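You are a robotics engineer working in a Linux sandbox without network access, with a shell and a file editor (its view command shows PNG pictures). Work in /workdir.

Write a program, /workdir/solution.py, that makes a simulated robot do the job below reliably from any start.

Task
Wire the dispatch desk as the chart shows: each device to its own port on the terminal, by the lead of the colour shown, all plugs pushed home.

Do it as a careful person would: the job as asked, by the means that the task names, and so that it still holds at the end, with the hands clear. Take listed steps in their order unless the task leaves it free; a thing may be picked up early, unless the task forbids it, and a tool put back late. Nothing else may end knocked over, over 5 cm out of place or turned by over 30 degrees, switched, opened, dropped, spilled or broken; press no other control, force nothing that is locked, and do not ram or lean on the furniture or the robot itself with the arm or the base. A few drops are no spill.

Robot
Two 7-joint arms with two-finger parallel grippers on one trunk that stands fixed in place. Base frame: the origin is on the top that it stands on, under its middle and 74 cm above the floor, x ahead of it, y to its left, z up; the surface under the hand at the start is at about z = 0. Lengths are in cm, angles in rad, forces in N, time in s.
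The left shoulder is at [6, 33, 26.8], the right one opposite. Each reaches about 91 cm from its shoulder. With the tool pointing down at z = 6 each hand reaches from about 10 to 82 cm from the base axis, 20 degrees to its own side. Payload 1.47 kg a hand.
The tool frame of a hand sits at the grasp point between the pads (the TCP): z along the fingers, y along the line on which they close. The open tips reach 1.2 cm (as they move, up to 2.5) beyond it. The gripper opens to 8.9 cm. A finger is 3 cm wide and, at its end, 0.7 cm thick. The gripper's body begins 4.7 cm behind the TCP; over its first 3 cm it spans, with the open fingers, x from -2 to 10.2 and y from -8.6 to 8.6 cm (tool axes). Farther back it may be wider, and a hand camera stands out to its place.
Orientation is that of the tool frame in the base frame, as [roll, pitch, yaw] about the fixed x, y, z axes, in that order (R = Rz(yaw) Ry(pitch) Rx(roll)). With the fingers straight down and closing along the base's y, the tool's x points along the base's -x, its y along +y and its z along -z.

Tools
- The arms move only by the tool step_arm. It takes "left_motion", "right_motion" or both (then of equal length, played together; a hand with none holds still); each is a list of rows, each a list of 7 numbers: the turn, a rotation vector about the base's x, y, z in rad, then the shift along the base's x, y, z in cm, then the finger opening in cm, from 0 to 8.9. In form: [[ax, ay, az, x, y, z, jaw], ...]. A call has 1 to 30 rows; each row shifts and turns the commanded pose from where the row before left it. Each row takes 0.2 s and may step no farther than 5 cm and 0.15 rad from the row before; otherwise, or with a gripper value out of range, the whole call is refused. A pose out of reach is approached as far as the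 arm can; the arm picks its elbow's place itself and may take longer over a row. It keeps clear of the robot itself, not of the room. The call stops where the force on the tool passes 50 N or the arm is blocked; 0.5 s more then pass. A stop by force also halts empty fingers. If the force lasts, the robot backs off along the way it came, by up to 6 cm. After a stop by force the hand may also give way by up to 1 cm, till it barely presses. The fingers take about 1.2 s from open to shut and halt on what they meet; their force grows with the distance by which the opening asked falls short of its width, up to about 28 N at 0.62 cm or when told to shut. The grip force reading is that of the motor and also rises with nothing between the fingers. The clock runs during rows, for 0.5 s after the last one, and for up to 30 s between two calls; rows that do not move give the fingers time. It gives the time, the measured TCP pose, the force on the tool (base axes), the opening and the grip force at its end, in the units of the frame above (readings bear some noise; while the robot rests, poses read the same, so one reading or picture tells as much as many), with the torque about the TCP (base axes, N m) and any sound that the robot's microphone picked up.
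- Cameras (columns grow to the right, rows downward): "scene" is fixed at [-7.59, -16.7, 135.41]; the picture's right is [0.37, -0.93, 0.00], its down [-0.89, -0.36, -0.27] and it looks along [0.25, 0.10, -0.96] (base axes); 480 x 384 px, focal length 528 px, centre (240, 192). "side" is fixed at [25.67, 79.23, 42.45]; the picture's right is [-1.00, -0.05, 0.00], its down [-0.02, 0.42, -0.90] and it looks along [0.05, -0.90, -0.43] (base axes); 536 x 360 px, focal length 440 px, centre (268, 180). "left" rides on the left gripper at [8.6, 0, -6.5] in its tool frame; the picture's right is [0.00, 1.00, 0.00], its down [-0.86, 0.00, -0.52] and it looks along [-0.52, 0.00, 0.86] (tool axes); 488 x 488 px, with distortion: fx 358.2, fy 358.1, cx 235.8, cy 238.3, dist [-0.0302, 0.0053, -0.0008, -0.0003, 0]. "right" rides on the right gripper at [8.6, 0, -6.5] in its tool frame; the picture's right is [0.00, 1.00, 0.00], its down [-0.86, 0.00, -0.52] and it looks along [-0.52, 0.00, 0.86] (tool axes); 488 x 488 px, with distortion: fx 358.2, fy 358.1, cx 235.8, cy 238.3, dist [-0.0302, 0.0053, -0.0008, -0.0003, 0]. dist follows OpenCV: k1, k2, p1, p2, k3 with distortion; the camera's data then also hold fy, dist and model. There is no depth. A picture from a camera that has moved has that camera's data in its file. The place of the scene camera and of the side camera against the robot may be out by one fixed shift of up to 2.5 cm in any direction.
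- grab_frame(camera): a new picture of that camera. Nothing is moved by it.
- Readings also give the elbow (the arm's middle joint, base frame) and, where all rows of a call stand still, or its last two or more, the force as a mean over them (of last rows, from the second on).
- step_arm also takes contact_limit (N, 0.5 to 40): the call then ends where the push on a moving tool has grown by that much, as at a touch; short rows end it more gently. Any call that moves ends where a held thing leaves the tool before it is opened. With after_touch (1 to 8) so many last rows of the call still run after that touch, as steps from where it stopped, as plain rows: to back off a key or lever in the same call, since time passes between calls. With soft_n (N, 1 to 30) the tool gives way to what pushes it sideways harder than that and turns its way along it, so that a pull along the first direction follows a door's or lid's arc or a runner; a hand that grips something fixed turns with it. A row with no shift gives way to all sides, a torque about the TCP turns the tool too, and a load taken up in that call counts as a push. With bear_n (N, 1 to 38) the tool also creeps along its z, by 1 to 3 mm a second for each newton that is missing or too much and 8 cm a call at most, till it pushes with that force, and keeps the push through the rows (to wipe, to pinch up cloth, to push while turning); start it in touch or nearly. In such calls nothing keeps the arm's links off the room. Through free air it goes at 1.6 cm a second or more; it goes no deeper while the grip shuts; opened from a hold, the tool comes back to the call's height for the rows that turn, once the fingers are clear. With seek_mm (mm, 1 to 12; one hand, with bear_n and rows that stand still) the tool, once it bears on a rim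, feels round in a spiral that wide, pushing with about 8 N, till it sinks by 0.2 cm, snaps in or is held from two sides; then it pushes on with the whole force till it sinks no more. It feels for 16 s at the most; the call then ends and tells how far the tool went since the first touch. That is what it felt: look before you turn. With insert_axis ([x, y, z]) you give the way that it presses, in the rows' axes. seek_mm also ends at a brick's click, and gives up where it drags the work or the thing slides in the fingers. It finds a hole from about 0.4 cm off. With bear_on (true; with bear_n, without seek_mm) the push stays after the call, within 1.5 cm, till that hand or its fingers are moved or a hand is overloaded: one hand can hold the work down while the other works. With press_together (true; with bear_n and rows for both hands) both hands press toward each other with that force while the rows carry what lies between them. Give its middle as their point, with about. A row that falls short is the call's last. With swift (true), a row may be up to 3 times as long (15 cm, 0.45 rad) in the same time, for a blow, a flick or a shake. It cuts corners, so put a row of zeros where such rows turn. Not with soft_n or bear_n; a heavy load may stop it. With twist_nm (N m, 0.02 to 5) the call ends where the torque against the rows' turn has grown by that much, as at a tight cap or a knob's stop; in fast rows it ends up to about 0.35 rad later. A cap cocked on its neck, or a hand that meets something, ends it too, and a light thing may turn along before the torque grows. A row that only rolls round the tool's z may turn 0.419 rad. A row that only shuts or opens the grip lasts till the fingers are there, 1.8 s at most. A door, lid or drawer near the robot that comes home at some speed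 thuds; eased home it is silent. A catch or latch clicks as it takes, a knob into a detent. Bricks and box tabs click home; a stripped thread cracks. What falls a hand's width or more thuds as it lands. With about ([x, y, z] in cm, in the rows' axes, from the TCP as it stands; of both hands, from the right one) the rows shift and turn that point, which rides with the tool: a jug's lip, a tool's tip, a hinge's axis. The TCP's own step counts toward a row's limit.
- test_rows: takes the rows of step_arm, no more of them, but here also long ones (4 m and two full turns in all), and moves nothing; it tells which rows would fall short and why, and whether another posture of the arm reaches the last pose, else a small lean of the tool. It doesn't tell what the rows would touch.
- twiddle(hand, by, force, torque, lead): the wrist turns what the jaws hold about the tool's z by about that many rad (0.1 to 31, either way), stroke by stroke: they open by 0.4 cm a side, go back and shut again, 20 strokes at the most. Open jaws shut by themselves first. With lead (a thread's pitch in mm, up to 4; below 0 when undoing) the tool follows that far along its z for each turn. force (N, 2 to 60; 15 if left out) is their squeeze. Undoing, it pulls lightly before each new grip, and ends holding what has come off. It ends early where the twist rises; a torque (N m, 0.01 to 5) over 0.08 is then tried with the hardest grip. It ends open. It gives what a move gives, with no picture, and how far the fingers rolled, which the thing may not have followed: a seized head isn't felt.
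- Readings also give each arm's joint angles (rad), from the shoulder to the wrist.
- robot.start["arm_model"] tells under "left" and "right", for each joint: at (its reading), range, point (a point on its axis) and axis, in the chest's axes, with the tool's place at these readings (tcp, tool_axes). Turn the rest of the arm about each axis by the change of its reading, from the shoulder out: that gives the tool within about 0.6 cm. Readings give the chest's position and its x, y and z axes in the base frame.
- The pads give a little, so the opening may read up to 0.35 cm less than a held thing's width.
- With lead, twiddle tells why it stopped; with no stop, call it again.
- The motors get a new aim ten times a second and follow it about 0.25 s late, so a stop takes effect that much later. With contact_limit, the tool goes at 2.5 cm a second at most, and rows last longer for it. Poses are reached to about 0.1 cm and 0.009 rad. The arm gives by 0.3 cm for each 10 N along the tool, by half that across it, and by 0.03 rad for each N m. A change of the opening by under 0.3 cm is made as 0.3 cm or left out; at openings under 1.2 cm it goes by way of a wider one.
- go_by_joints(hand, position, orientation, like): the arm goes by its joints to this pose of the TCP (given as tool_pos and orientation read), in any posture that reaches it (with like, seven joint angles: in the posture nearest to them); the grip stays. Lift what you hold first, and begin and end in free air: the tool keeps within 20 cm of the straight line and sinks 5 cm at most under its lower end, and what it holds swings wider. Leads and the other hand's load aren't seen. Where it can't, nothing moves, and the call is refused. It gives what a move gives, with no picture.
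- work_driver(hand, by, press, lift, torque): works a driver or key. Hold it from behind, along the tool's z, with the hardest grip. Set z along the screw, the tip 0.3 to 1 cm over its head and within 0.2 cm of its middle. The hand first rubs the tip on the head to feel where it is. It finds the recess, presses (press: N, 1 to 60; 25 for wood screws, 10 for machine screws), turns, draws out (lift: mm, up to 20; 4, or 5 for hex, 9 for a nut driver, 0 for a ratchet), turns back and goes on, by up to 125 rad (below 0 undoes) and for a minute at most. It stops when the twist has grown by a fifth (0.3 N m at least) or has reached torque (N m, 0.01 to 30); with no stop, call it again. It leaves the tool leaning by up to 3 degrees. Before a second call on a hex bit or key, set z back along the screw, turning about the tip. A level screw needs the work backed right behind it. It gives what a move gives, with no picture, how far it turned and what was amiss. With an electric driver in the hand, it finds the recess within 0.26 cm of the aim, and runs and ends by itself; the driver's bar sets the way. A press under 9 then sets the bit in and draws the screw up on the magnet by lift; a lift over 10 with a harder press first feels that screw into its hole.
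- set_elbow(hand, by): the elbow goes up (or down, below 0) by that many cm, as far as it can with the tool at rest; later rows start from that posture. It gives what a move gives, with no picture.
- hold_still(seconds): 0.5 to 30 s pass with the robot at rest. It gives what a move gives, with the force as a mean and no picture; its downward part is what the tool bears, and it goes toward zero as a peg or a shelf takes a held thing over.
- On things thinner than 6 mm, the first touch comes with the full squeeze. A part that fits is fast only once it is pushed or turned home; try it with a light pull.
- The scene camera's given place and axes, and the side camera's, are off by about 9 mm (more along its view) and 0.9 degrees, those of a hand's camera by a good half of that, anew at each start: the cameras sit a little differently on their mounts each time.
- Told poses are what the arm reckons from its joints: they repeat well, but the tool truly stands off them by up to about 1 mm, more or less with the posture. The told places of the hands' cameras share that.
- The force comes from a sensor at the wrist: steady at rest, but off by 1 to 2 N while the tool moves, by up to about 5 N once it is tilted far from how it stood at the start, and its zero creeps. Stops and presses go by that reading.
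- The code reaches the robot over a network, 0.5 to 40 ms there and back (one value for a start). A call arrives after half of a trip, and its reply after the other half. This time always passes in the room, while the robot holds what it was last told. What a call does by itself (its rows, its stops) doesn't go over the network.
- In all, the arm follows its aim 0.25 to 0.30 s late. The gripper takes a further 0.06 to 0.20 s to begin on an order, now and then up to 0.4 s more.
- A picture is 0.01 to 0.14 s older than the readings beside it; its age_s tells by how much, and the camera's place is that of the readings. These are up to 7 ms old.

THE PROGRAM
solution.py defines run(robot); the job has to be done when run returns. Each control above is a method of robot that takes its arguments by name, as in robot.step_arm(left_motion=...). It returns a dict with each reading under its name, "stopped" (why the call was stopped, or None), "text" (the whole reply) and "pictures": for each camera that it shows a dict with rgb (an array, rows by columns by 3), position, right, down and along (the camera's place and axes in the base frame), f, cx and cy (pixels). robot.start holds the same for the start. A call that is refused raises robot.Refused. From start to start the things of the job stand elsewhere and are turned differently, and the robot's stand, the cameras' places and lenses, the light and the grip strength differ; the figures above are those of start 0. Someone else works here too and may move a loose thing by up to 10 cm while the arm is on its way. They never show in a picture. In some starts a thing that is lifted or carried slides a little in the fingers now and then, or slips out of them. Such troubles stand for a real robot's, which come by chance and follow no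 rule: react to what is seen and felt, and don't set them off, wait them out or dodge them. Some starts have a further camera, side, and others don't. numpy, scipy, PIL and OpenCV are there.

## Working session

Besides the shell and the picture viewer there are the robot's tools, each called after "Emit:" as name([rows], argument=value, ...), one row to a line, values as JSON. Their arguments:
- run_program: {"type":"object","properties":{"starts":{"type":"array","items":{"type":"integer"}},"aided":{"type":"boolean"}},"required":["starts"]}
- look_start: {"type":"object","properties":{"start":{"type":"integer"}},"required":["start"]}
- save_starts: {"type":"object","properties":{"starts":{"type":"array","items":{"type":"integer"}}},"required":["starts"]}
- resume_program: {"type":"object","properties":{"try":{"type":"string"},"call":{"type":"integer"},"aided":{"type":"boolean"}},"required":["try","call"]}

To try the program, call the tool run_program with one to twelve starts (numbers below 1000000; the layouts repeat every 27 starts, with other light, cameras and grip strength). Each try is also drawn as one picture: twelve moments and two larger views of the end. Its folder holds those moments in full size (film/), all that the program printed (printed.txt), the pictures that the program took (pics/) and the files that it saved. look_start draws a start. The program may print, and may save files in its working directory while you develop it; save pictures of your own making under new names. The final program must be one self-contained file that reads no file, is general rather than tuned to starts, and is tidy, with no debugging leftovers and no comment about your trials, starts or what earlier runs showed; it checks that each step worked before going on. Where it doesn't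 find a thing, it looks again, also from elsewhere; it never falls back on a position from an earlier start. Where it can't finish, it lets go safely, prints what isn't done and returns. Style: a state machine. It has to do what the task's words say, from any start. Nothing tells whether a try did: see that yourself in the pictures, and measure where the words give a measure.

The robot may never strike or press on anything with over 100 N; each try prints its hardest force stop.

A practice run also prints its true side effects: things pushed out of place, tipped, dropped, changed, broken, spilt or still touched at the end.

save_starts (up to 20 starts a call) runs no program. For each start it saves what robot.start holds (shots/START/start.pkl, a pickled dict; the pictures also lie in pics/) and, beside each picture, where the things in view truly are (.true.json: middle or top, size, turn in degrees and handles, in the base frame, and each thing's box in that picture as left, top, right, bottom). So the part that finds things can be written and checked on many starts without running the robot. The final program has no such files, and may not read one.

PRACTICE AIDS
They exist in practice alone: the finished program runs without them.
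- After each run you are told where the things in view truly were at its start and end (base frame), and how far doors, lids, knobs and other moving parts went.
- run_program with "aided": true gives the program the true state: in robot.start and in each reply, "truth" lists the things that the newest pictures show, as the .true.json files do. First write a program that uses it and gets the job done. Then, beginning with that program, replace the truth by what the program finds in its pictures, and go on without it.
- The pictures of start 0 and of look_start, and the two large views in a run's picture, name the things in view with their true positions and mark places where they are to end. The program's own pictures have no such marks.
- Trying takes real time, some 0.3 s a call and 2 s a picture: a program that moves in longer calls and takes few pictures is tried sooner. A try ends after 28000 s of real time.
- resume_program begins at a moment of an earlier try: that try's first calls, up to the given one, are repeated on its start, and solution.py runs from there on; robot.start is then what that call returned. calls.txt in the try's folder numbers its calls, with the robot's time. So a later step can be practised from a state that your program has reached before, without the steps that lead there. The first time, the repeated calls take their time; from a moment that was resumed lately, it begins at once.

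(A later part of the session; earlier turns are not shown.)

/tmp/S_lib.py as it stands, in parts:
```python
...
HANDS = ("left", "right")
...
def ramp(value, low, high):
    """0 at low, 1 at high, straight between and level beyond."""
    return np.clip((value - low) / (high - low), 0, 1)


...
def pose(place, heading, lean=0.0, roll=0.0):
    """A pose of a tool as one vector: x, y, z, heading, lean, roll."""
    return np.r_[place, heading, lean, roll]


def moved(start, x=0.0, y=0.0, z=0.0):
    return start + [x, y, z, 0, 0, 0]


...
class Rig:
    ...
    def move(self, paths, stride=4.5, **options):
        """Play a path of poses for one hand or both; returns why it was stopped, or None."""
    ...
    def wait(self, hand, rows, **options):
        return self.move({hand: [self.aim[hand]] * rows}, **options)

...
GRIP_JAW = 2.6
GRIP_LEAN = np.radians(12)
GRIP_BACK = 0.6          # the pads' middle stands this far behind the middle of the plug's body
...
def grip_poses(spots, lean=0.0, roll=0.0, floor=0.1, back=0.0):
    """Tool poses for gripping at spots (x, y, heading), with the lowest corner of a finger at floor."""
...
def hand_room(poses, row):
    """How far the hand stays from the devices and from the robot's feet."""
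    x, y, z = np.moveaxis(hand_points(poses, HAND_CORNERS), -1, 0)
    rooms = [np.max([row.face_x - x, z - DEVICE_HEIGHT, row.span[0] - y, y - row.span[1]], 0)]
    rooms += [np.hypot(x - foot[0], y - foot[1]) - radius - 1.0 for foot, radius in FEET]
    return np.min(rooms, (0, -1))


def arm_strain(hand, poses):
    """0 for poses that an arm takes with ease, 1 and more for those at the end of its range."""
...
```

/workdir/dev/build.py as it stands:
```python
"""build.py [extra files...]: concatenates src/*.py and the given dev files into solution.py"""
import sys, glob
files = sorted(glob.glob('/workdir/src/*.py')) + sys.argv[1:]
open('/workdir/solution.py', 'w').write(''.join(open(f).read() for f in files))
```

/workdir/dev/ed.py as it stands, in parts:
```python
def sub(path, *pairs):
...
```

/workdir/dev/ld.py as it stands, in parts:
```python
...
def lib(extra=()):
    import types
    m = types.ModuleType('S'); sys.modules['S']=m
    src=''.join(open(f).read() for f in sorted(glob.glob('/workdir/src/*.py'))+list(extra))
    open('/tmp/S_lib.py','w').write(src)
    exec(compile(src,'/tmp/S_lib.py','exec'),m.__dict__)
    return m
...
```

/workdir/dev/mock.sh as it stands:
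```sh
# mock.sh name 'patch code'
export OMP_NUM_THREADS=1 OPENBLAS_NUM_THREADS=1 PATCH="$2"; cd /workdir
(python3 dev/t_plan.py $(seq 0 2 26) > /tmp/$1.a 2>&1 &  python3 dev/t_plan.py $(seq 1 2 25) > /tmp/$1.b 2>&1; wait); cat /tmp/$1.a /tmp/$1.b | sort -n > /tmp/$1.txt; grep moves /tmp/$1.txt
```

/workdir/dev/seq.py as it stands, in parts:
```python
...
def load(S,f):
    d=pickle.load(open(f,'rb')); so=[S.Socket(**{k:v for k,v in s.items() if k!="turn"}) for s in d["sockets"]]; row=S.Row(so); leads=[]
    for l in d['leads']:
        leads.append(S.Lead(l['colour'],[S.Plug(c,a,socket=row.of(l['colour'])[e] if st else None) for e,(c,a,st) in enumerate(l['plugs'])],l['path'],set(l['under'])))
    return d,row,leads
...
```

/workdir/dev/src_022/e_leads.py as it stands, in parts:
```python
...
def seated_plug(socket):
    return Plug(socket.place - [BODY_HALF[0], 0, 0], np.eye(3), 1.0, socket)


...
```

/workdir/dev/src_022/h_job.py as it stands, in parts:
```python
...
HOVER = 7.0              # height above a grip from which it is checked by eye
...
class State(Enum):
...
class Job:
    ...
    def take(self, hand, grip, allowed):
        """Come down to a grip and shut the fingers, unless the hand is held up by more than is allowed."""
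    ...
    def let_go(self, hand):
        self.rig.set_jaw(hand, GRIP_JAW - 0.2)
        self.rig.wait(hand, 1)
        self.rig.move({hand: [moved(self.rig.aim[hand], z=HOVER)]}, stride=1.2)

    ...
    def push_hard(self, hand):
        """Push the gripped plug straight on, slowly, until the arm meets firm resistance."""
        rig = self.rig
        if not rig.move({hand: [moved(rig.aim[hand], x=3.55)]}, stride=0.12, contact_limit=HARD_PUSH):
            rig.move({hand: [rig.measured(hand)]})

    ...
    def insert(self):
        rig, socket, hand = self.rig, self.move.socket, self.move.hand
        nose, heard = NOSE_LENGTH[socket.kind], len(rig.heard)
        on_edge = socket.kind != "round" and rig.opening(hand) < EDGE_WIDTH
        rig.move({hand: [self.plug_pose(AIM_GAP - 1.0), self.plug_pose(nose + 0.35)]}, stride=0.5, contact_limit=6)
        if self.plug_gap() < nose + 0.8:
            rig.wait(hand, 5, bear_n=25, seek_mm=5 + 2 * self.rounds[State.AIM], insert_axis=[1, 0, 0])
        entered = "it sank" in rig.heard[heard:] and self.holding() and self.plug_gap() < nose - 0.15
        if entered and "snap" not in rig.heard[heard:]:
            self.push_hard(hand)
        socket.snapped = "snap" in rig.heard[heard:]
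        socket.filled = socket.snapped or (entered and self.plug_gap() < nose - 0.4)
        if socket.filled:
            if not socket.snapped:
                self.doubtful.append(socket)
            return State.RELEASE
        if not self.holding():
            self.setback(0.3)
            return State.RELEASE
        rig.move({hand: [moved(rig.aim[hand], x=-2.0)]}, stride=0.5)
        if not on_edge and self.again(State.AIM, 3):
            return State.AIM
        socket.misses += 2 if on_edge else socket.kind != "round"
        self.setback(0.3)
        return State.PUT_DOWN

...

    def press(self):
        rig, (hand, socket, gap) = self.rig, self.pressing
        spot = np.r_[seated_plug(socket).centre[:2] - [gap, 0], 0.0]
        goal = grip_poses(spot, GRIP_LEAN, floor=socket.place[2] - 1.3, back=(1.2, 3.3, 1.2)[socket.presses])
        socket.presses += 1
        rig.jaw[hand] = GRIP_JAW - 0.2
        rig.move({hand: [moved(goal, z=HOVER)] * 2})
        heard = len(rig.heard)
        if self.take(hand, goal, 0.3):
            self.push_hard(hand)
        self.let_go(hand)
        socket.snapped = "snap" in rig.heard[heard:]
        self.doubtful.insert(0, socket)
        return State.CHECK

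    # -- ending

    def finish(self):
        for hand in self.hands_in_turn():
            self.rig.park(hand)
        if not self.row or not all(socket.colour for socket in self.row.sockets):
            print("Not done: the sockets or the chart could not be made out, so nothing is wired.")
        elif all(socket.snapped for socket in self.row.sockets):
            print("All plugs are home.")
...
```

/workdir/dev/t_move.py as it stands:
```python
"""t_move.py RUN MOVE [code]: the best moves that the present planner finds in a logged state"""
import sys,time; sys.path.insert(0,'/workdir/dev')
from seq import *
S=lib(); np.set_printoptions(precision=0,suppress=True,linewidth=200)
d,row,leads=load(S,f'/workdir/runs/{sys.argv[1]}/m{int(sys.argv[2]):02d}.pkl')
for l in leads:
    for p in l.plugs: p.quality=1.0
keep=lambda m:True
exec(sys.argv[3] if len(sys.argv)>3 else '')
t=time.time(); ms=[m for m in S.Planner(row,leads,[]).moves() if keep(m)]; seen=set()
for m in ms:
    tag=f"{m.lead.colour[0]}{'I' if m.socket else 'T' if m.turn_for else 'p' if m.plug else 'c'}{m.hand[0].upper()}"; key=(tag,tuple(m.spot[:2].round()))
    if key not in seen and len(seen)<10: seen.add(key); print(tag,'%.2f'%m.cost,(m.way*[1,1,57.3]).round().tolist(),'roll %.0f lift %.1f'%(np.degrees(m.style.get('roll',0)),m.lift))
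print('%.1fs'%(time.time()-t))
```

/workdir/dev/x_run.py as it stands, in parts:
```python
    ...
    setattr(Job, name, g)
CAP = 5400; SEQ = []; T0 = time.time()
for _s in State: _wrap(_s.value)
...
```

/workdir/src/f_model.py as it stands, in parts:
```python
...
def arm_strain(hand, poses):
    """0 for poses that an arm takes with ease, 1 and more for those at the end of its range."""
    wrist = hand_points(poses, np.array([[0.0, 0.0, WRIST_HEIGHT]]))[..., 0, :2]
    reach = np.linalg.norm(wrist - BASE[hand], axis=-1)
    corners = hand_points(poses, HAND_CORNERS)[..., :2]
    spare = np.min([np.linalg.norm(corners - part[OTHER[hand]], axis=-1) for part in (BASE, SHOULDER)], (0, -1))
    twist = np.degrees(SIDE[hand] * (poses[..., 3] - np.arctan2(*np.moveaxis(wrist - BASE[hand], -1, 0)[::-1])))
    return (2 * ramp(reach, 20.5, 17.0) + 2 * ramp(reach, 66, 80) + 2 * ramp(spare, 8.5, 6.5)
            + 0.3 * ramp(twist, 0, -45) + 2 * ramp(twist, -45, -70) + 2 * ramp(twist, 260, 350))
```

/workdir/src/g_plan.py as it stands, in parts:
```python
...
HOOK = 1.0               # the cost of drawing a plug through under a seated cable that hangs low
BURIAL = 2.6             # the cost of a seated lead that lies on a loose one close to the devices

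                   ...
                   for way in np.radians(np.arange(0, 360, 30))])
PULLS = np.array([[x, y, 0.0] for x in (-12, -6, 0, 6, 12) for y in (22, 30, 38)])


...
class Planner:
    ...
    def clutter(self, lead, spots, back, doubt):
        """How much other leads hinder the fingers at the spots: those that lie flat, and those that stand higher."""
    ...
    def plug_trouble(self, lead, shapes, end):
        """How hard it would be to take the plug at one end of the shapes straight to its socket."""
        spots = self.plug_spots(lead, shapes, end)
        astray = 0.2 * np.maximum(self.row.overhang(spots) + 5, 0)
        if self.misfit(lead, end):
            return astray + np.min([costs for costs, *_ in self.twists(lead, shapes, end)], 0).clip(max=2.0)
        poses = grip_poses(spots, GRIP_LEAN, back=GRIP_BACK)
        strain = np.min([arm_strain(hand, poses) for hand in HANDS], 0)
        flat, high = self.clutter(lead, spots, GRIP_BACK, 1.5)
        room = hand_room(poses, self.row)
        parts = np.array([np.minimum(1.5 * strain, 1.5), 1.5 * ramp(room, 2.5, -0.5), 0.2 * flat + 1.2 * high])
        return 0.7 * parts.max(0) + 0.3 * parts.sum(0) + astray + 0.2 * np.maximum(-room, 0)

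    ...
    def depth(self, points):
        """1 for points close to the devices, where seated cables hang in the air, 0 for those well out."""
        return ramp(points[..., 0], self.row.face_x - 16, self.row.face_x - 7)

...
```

```bash
cd /workdir && cat > /tmp/e.py <<'E'
import sys; sys.path.insert(0,'/workdir/dev')
from ed import sub
sub('src/g_plan.py',("BURIAL = 2.6 ","BURIAL = 4.0 "),("self.row.face_x - 16, self.row.face_x - 7)","self.row.face_x - 18, self.row.face_x - 9)"))
sub('src/h_job.py',
(("        rig, (hand, socket, gap) = self.pressing" if 0 else "    def press(self):","    # -- ending"),'''    def press(self):
        """With the grasp point on the plug's axis, a push doesn't tilt the plug in its socket."""
        rig, (hand, socket, gap) = self.rig, self.pressing
        back, above = ((1.2, 0.05), (3.6, 0.05), (1.2, 1.0))[socket.presses]
        goal = pose(seated_plug(socket).centre + [-gap - back, 0.0, above], 0.0, np.radians(16))
        socket.presses += 1
        rig.jaw[hand] = GRIP_JAW - 0.2
        rig.move({hand: [moved(goal, z=HOVER)] * 2})
        heard = len(rig.heard)
        if self.take(hand, goal, 0.3):
            rig.wait(hand, 10, bear_n=32, insert_axis=[1, 0, 0])
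            if "snap" not in rig.heard[heard:]:
                self.push_hard(hand)
        self.let_go(hand)
        socket.snapped = "snap" in rig.heard[heard:]
        self.doubtful.insert(0, socket)
        return State.CHECK

'''),
("        if socket.filled:\n            if not socket.snapped:","        if socket.filled:\n            socket.presses = 0\n            if not socket.snapped:"))
E
python3 /tmp/e.py; grep -n "def seated_plug" -A5 src/e_leads.py; python3 - <<'E'
import sys; sys.path.insert(0,'/workdir/dev')
from data import *
S=lib(); L=pickle.load(open('dev/lay.pkl','rb'))
print({k:len(v[1]) for k,v in L.items() if len(v[1])<5})
E
for a in "022_start26 19" "022_start26 20" "022_start26 23" "022_start26 24" "022_start26 27" "022_start26 33" "022_start47 15" "022_start47 22"; do echo "== $a"; python3 dev/t_move.py $a | head -3; done
```

```text
88:def seated_plug(socket):
89-    return Plug(socket.place - [BODY_HALF[0], 0, 0], np.eye(3), 1.0, socket)
90-
91-
92-def body_outline(plug, view):
93-    """Points on the outline of a plug's body in its own axes, and their normals in the picture."""
{6: 4}
== 022_start26 19
yIR 1.02 [[11.0, -20.0, -104.0], [30.0, -26.0, -104.0], [30.0, -39.0, -62.0], [34.0, -49.0, 0.0]] roll 0 lift 5.0
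ycR 2.82 [[14.0, -7.0, -94.0], [19.0, -7.0, -94.0]] roll 0 lift 2.0
ycR 2.82 [[14.0, -4.0, -83.0], [19.0, -4.0, -83.0]] roll 0 lift 2.0
== 022_start26 20
yIL -0.99 [[22.0, -18.0, 93.0], [30.0, -19.0, 93.0], [30.0, -19.0, 56.0], [34.0, -19.0, 0.0]] roll 0 lift 5.0
ypR 2.15 [[22.0, -18.0, -87.0], [22.0, -28.0, -59.0]] roll -16 lift 5.0
ypL 2.25 [[22.0, -18.0, 93.0], [22.0, -28.0, 121.0]] roll 22 lift 5.0
== 022_start26 23
yIL 0.08 [[26.0, -20.0, 74.0], [30.0, -23.0, 74.0], [30.0, -29.0, 44.0], [34.0, -19.0, 0.0]] roll 0 lift 5.0
yIR 0.91 [[26.0, -20.0, 74.0], [29.0, -20.0, 49.0], [31.0, -19.0, 25.0], [34.0, -19.0, 0.0]] roll 0 lift 5.0
ycR 3.31 [[25.0, -41.0, -241.0], [25.0, -51.0, -212.0]] roll 0 lift 2.0
== 022_start26 24
yIL -1.66 [[22.0, -31.0, 67.0], [30.0, -31.0, 67.0], [30.0, -29.0, 40.0], [34.0, -19.0, 0.0]] roll 0 lift 5.0
ypL 2.12 [[22.0, -31.0, 67.0], [24.0, -27.0, 67.0]] roll 0 lift 5.0
ypR 2.20 [[22.0, -31.0, -113.0], [24.0, -27.0, -113.0]] roll -16 lift 5.0
== 022_start26 27
ypR 3.02 [[16.0, -44.0, -94.0], [24.0, -30.0, -94.0]] roll -16 lift 5.0
ycR 3.17 [[16.0, -54.0, -261.0], [20.0, -56.0, -261.0]] roll 0 lift 2.0
ycR 3.17 [[17.0, -57.0, -241.0], [21.0, -60.0, -241.0]] roll 0 lift 2.0
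== 022_start26 33
ypR 2.93 [[23.0, -43.0, -93.0], [18.0, -43.0, -93.0]] roll -16 lift 5.0
ycR 3.06 [[22.0, -49.0, -273.0], [18.0, -52.0, -273.0]] roll 0 lift 2.0
ycR 3.06 [[22.0, -52.0, -272.0], [17.0, -52.0, -272.0]] roll 0 lift 2.0
== 022_start47 15
ypR 2.28 [[21.0, -19.0, -84.0], [21.0, -29.0, -56.0]] roll -16 lift 5.0
ycR 2.47 [[26.0, -40.0, -240.0], [26.0, -50.0, -269.0]] roll 0 lift 2.0
ypL 2.52 [[21.0, -19.0, 96.0], [21.0, -29.0, 124.0]] roll 28 lift 5.0
== 022_start47 22
ypR 2.87 [[22.0, -47.0, -111.0], [14.0, -52.0, -139.0]] roll 0 lift 5.0
ycR 3.29 [[21.0, -60.0, -234.0], [17.0, -58.0, -234.0]] roll 0 lift 2.0
ycR 3.30 [[24.0, -62.0, -198.0], [29.0, -62.0, -198.0]] roll 0 lift 2.0
```

```bash
cd /workdir && cat > /tmp/e.py <<'E'
import sys; sys.path.insert(0,'/workdir/dev')
from ed import sub
sub('src/f_model.py',("2 * ramp(reach, 66, 80)","2 * ramp(reach, 67, 73)"))
sub('src/g_plan.py',("np.minimum(1.5 * strain, 1.5), 1.5 * ramp(room","np.interp(strain, (0, 1, 1.9, 4), (0, 0.7, 2.3, 2.6)), 1.5 * ramp(room"))
E
python3 /tmp/e.py
for a in "022_start26 19" "022_start26 20" "022_start26 25" "022_start26 26" "022_start26 27" "022_start26 30" "022_start26 33" "022_start47 14" "022_start47 15" "022_start47 18" "022_start47 20" "022_start47 22" "022_start47 25"; do echo "== $a"; python3 dev/t_move.py $a | head -2; done
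```

```text
== 022_start26 19
yIR 0.77 [[11.0, -20.0, -104.0], [30.0, -30.0, -104.0], [30.0, -57.0, -62.0], [34.0, -49.0, 0.0]] roll 0 lift 5.0
ycR 2.83 [[14.0, -7.0, -94.0], [19.0, -7.0, -94.0]] roll 0 lift 2.0
== 022_start26 20
yIL -1.16 [[22.0, -18.0, 93.0], [30.0, -19.0, 93.0], [30.0, -19.0, 56.0], [34.0, -19.0, 0.0]] roll 0 lift 5.0
ypR -0.40 [[22.0, -18.0, -87.0], [22.0, -28.0, -59.0]] roll -16 lift 5.0
== 022_start26 25
ypR 2.33 [[23.0, -41.0, -141.0], [23.0, -31.0, -112.0]] roll -16 lift 5.0
ycR 3.10 [[17.0, -54.0, -216.0], [19.0, -58.0, -216.0]] roll 0 lift 2.0
== 022_start26 26
ypR -0.54 [[13.0, -43.0, -79.0], [22.0, -28.0, -79.0]] roll -28 lift 5.0
ycR 3.05 [[15.0, -52.0, -258.0], [18.0, -57.0, -258.0]] roll 0 lift 2.0
== 022_start26 27
ypR 2.44 [[16.0, -44.0, -94.0], [24.0, -30.0, -94.0]] roll -16 lift 5.0
ycR 3.17 [[16.0, -54.0, -261.0], [20.0, -56.0, -261.0]] roll 0 lift 2.0
== 022_start26 30
ypR -0.20 [[16.0, -52.0, -75.0], [22.0, -22.0, -75.0]] roll -16 lift 5.0
ycR 3.21 [[25.0, -64.0, -178.0], [29.0, -62.0, -178.0]] roll 0 lift 2.0
== 022_start26 33
ypR -0.78 [[23.0, -43.0, -93.0], [23.0, -26.0, -93.0]] roll -16 lift 5.0
ycR 3.06 [[22.0, -49.0, -273.0], [18.0, -52.0, -273.0]] roll 0 lift 2.0
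== 022_start47 14
yIR 1.76 [[14.0, -17.0, -84.0], [30.0, -24.0, -84.0], [30.0, -40.0, -51.0], [34.0, -50.0, 0.0]] roll 0 lift 5.0
ypR 2.68 [[14.0, -17.0, -84.0], [19.0, -25.0, -113.0]] roll -16 lift 5.0
== 022_start47 15
ypR -0.90 [[21.0, -19.0, -84.0], [21.0, -29.0, -56.0]] roll -16 lift 5.0
ycR -0.72 [[26.0, -40.0, -240.0], [26.0, -50.0, -269.0]] roll 0 lift 2.0
== 022_start47 18
yIL 0.21 [[25.0, -18.0, 81.0], [30.0, -19.0, 81.0], [30.0, -19.0, 49.0], [34.0, -19.0, 0.0]] roll 0 lift 5.0
yIR 0.93 [[25.0, -18.0, 81.0], [28.0, -19.0, 54.0], [31.0, -19.0, 27.0], [34.0, -19.0, 0.0]] roll 0 lift 5.0
== 022_start47 20
ypR -0.69 [[28.0, -33.0, -113.0], [25.0, -29.0, -113.0]] roll 0 lift 5.0
ycR -0.38 [[23.0, -52.0, -247.0], [23.0, -47.0, -247.0]] roll 0 lift 2.0
== 022_start47 22
ypR 2.15 [[22.0, -47.0, -111.0], [22.0, -30.0, -111.0]] roll -16 lift 5.0
ycR 3.29 [[21.0, -60.0, -234.0], [17.0, -58.0, -234.0]] roll 0 lift 2.0
== 022_start47 25
ypR 2.49 [[15.0, -52.0, -85.0], [27.0, -22.0, -85.0]] roll -16 lift 5.0
ycR 3.36 [[25.0, -63.0, -181.0], [29.0, -60.0, -181.0]] roll 0 lift 2.0
```

```bash
cd /workdir && cat > /tmp/e.py <<'E'
import sys; sys.path.insert(0,'/workdir/dev')
from ed import sub
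sub('src/g_plan.py',
(("        poses = grip_poses(spots, GRIP_LEAN, back=GRIP_BACK)\n","        return 0.7 * parts.max(0)"),
'''        poses = grip_poses(spots + DOUBTS[:, None], GRIP_LEAN, back=GRIP_BACK)
        strain = np.min([arm_strain(hand, poses) for hand in HANDS], 0)
        awkward = np.interp(strain, (0, 1, 1.9, 4), (0, 0.7, 2.3, 2.6)).mean(0)
        flat, high = self.clutter(lead, spots, GRIP_BACK, 1.5)
        room = hand_room(poses[0], self.row)
        parts = np.array([awkward, 1.5 * ramp(room, 2.5, -0.5), 0.2 * flat + 1.2 * high])
'''),
("PULLS = np.array([[x, y, 0.0] for x in (-12, -6, 0, 6, 12) for y in (22, 30, 38)])\n",
 "PULLS = np.array([[x, y, 0.0] for x in (-12, -6, 0, 6, 12) for y in (22, 30, 38)])\n"
 "DOUBTS = np.array([[0, 0, 0], [-1, 0, -0.25], [-1, 0, 0.25]])    # how a plug may lie off its expected spot\n"))
E
python3 /tmp/e.py; sed -i 's/^CAP = 5400/CAP = 7500/' dev/x_run.py
for a in "022_start26 25" "022_start26 27" "022_start47 15" "022_start47 22"; do echo "== $a"; python3 dev/t_move.py $a | head -2; done; timeout 560 bash dev/mock.sh c ''
```

```text
== 022_start26 25
ypR 2.77 [[23.0, -41.0, -141.0], [23.0, -31.0, -112.0]] roll -16 lift 5.0
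ycR 3.10 [[17.0, -54.0, -216.0], [19.0, -58.0, -216.0]] roll 0 lift 2.0
== 022_start26 27
ypR 2.28 [[16.0, -44.0, -94.0], [24.0, -30.0, -94.0]] roll -16 lift 5.0
ycR 3.17 [[16.0, -54.0, -261.0], [20.0, -56.0, -261.0]] roll 0 lift 2.0
== 022_start47 15
ypR -0.67 [[21.0, -19.0, -84.0], [21.0, -29.0, -56.0]] roll -16 lift 5.0
ypL -0.42 [[21.0, -19.0, 96.0], [21.0, -29.0, 124.0]] roll 28 lift 5.0
== 022_start47 22
ypR 2.71 [[22.0, -47.0, -111.0], [22.0, -30.0, -111.0]] roll -16 lift 5.0
ycR 3.29 [[21.0, -60.0, -234.0], [17.0, -58.0, -234.0]] roll 0 lift 2.0
moves 187 buried 0
moves 190 buried 0
```

```bash
cd /workdir && cut -c1-150 /tmp/c.txt; python3 dev/build.py dev/x_log.py dev/x_run.py && rm -rf dev/src_025 && cp -r src dev/src_025 && python3 -c "import ast;ast.parse(open('solution.py').read())" && grep -n "^CAP" solution.py
```

```text
0 rp16 wc bp28 bp16 wI wI rp28 rI rI bI bI yI(0.4) yI gI gI 38s
moves 187 buried 0
moves 190 buried 0
1 rp22 rp yp16 bI bI gp28 gI wI gI wI yI yI rI rI 41s
2 rp28 rp bI bI wI wI rI rI gI gI yI(0.4) yI 30s
3 bc wp28 wI wI rI rI bc yI(0.7) yI bI(1.3). bI gI gI 35s
4 wI wI rp yp bp bc yI yI rp gI. gI(0.8) bI(0.5) rI bI rI 42s
5 bp gp28 wI wI yI bc yI rp16(2.2) rc rI bI bI rI gI gI 40s
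6 bc bp wI wI rI rI bI(1.5) bI yp16(2.4) yI yI 21s
7 wp16 yp bI bI gI gI yI yI rI. rI wI wI 34s
8 gc wp16 gp bp22 bp wI wI rI rI bI bI gI gI yI yI 44s
9 bp16 yp22 wI rp16 wI yI(0.9). yI bc rI rI bI bI gI gI 39s
10 bI bI. wI. wI. yp16 gI rI. rI gI yI yI 28s
11 wp16 gp16 bp28 bc rI rI wc gI(0.7) gI wp16 bI bI wI wI yp yI(1.0) yI 50s
12 bI bI. wp16. wI. wI. rI. rI. yp gI gI yp16(2.6) yI(0.9) yI 31s
13 wc yp28 rp bp16 yp bI bI wI wI gI gI rI(1.2) rI yp(2.7) yI yI 48s
14 rp22 rp bI bI wI wI yI yI gI rI. rI gI 29s
15 yp16 wp16 yc bI bI wI(1.3) wc wI rI rI yI(0.5) yI gI gI 40s
16 gp22 bc bp16 wp28 wI wI yI rp16 yI rI rI bI bI gI gI 41s
17 wp16 rp16 rp bI bI gp gI gI rI rI yI(0.4) yI wI wI 39s
18 rp16 bc wI wI rI rI yI bI yI bI gI gI 33s
19 rp28 bI. wI. wI. gp16. rI(0.7) bI rI gI gI yp16(2.4) yI yI 31s
20 rc wp bp28 gp16 bI(1.7) bI gI(1.5).. gI wI wI rI rI yI(1.6) yp yI 41s
21 rp28 bp28 wp16 gc rp bI bc bI gI gI rI rI wI wI yI(1.0) yI 49s
22 bp28 yp16 wI wI yI rp22 yI rI rI bp16 bI bI gI gI 37s
23 wp gp16 bc wI wI(0.4) bp rI rI gp22 gI gI yI yI bI bI 38s
24 wp16 yp16 bI bI wI wI rI(0.3) rc rI gI gI yp16 yI yI 35s
25 bp22 wp bp16 yI yI rp16 bI wI wI rI rI bI gI gI 36s
26 bp16 rc rc yc gp gI(1.0).. gI rc bI bI wI wI rI rI yI(1.5) yI 46s
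1804:CAP = 7500; SEQ = []; T0 = time.time()
```

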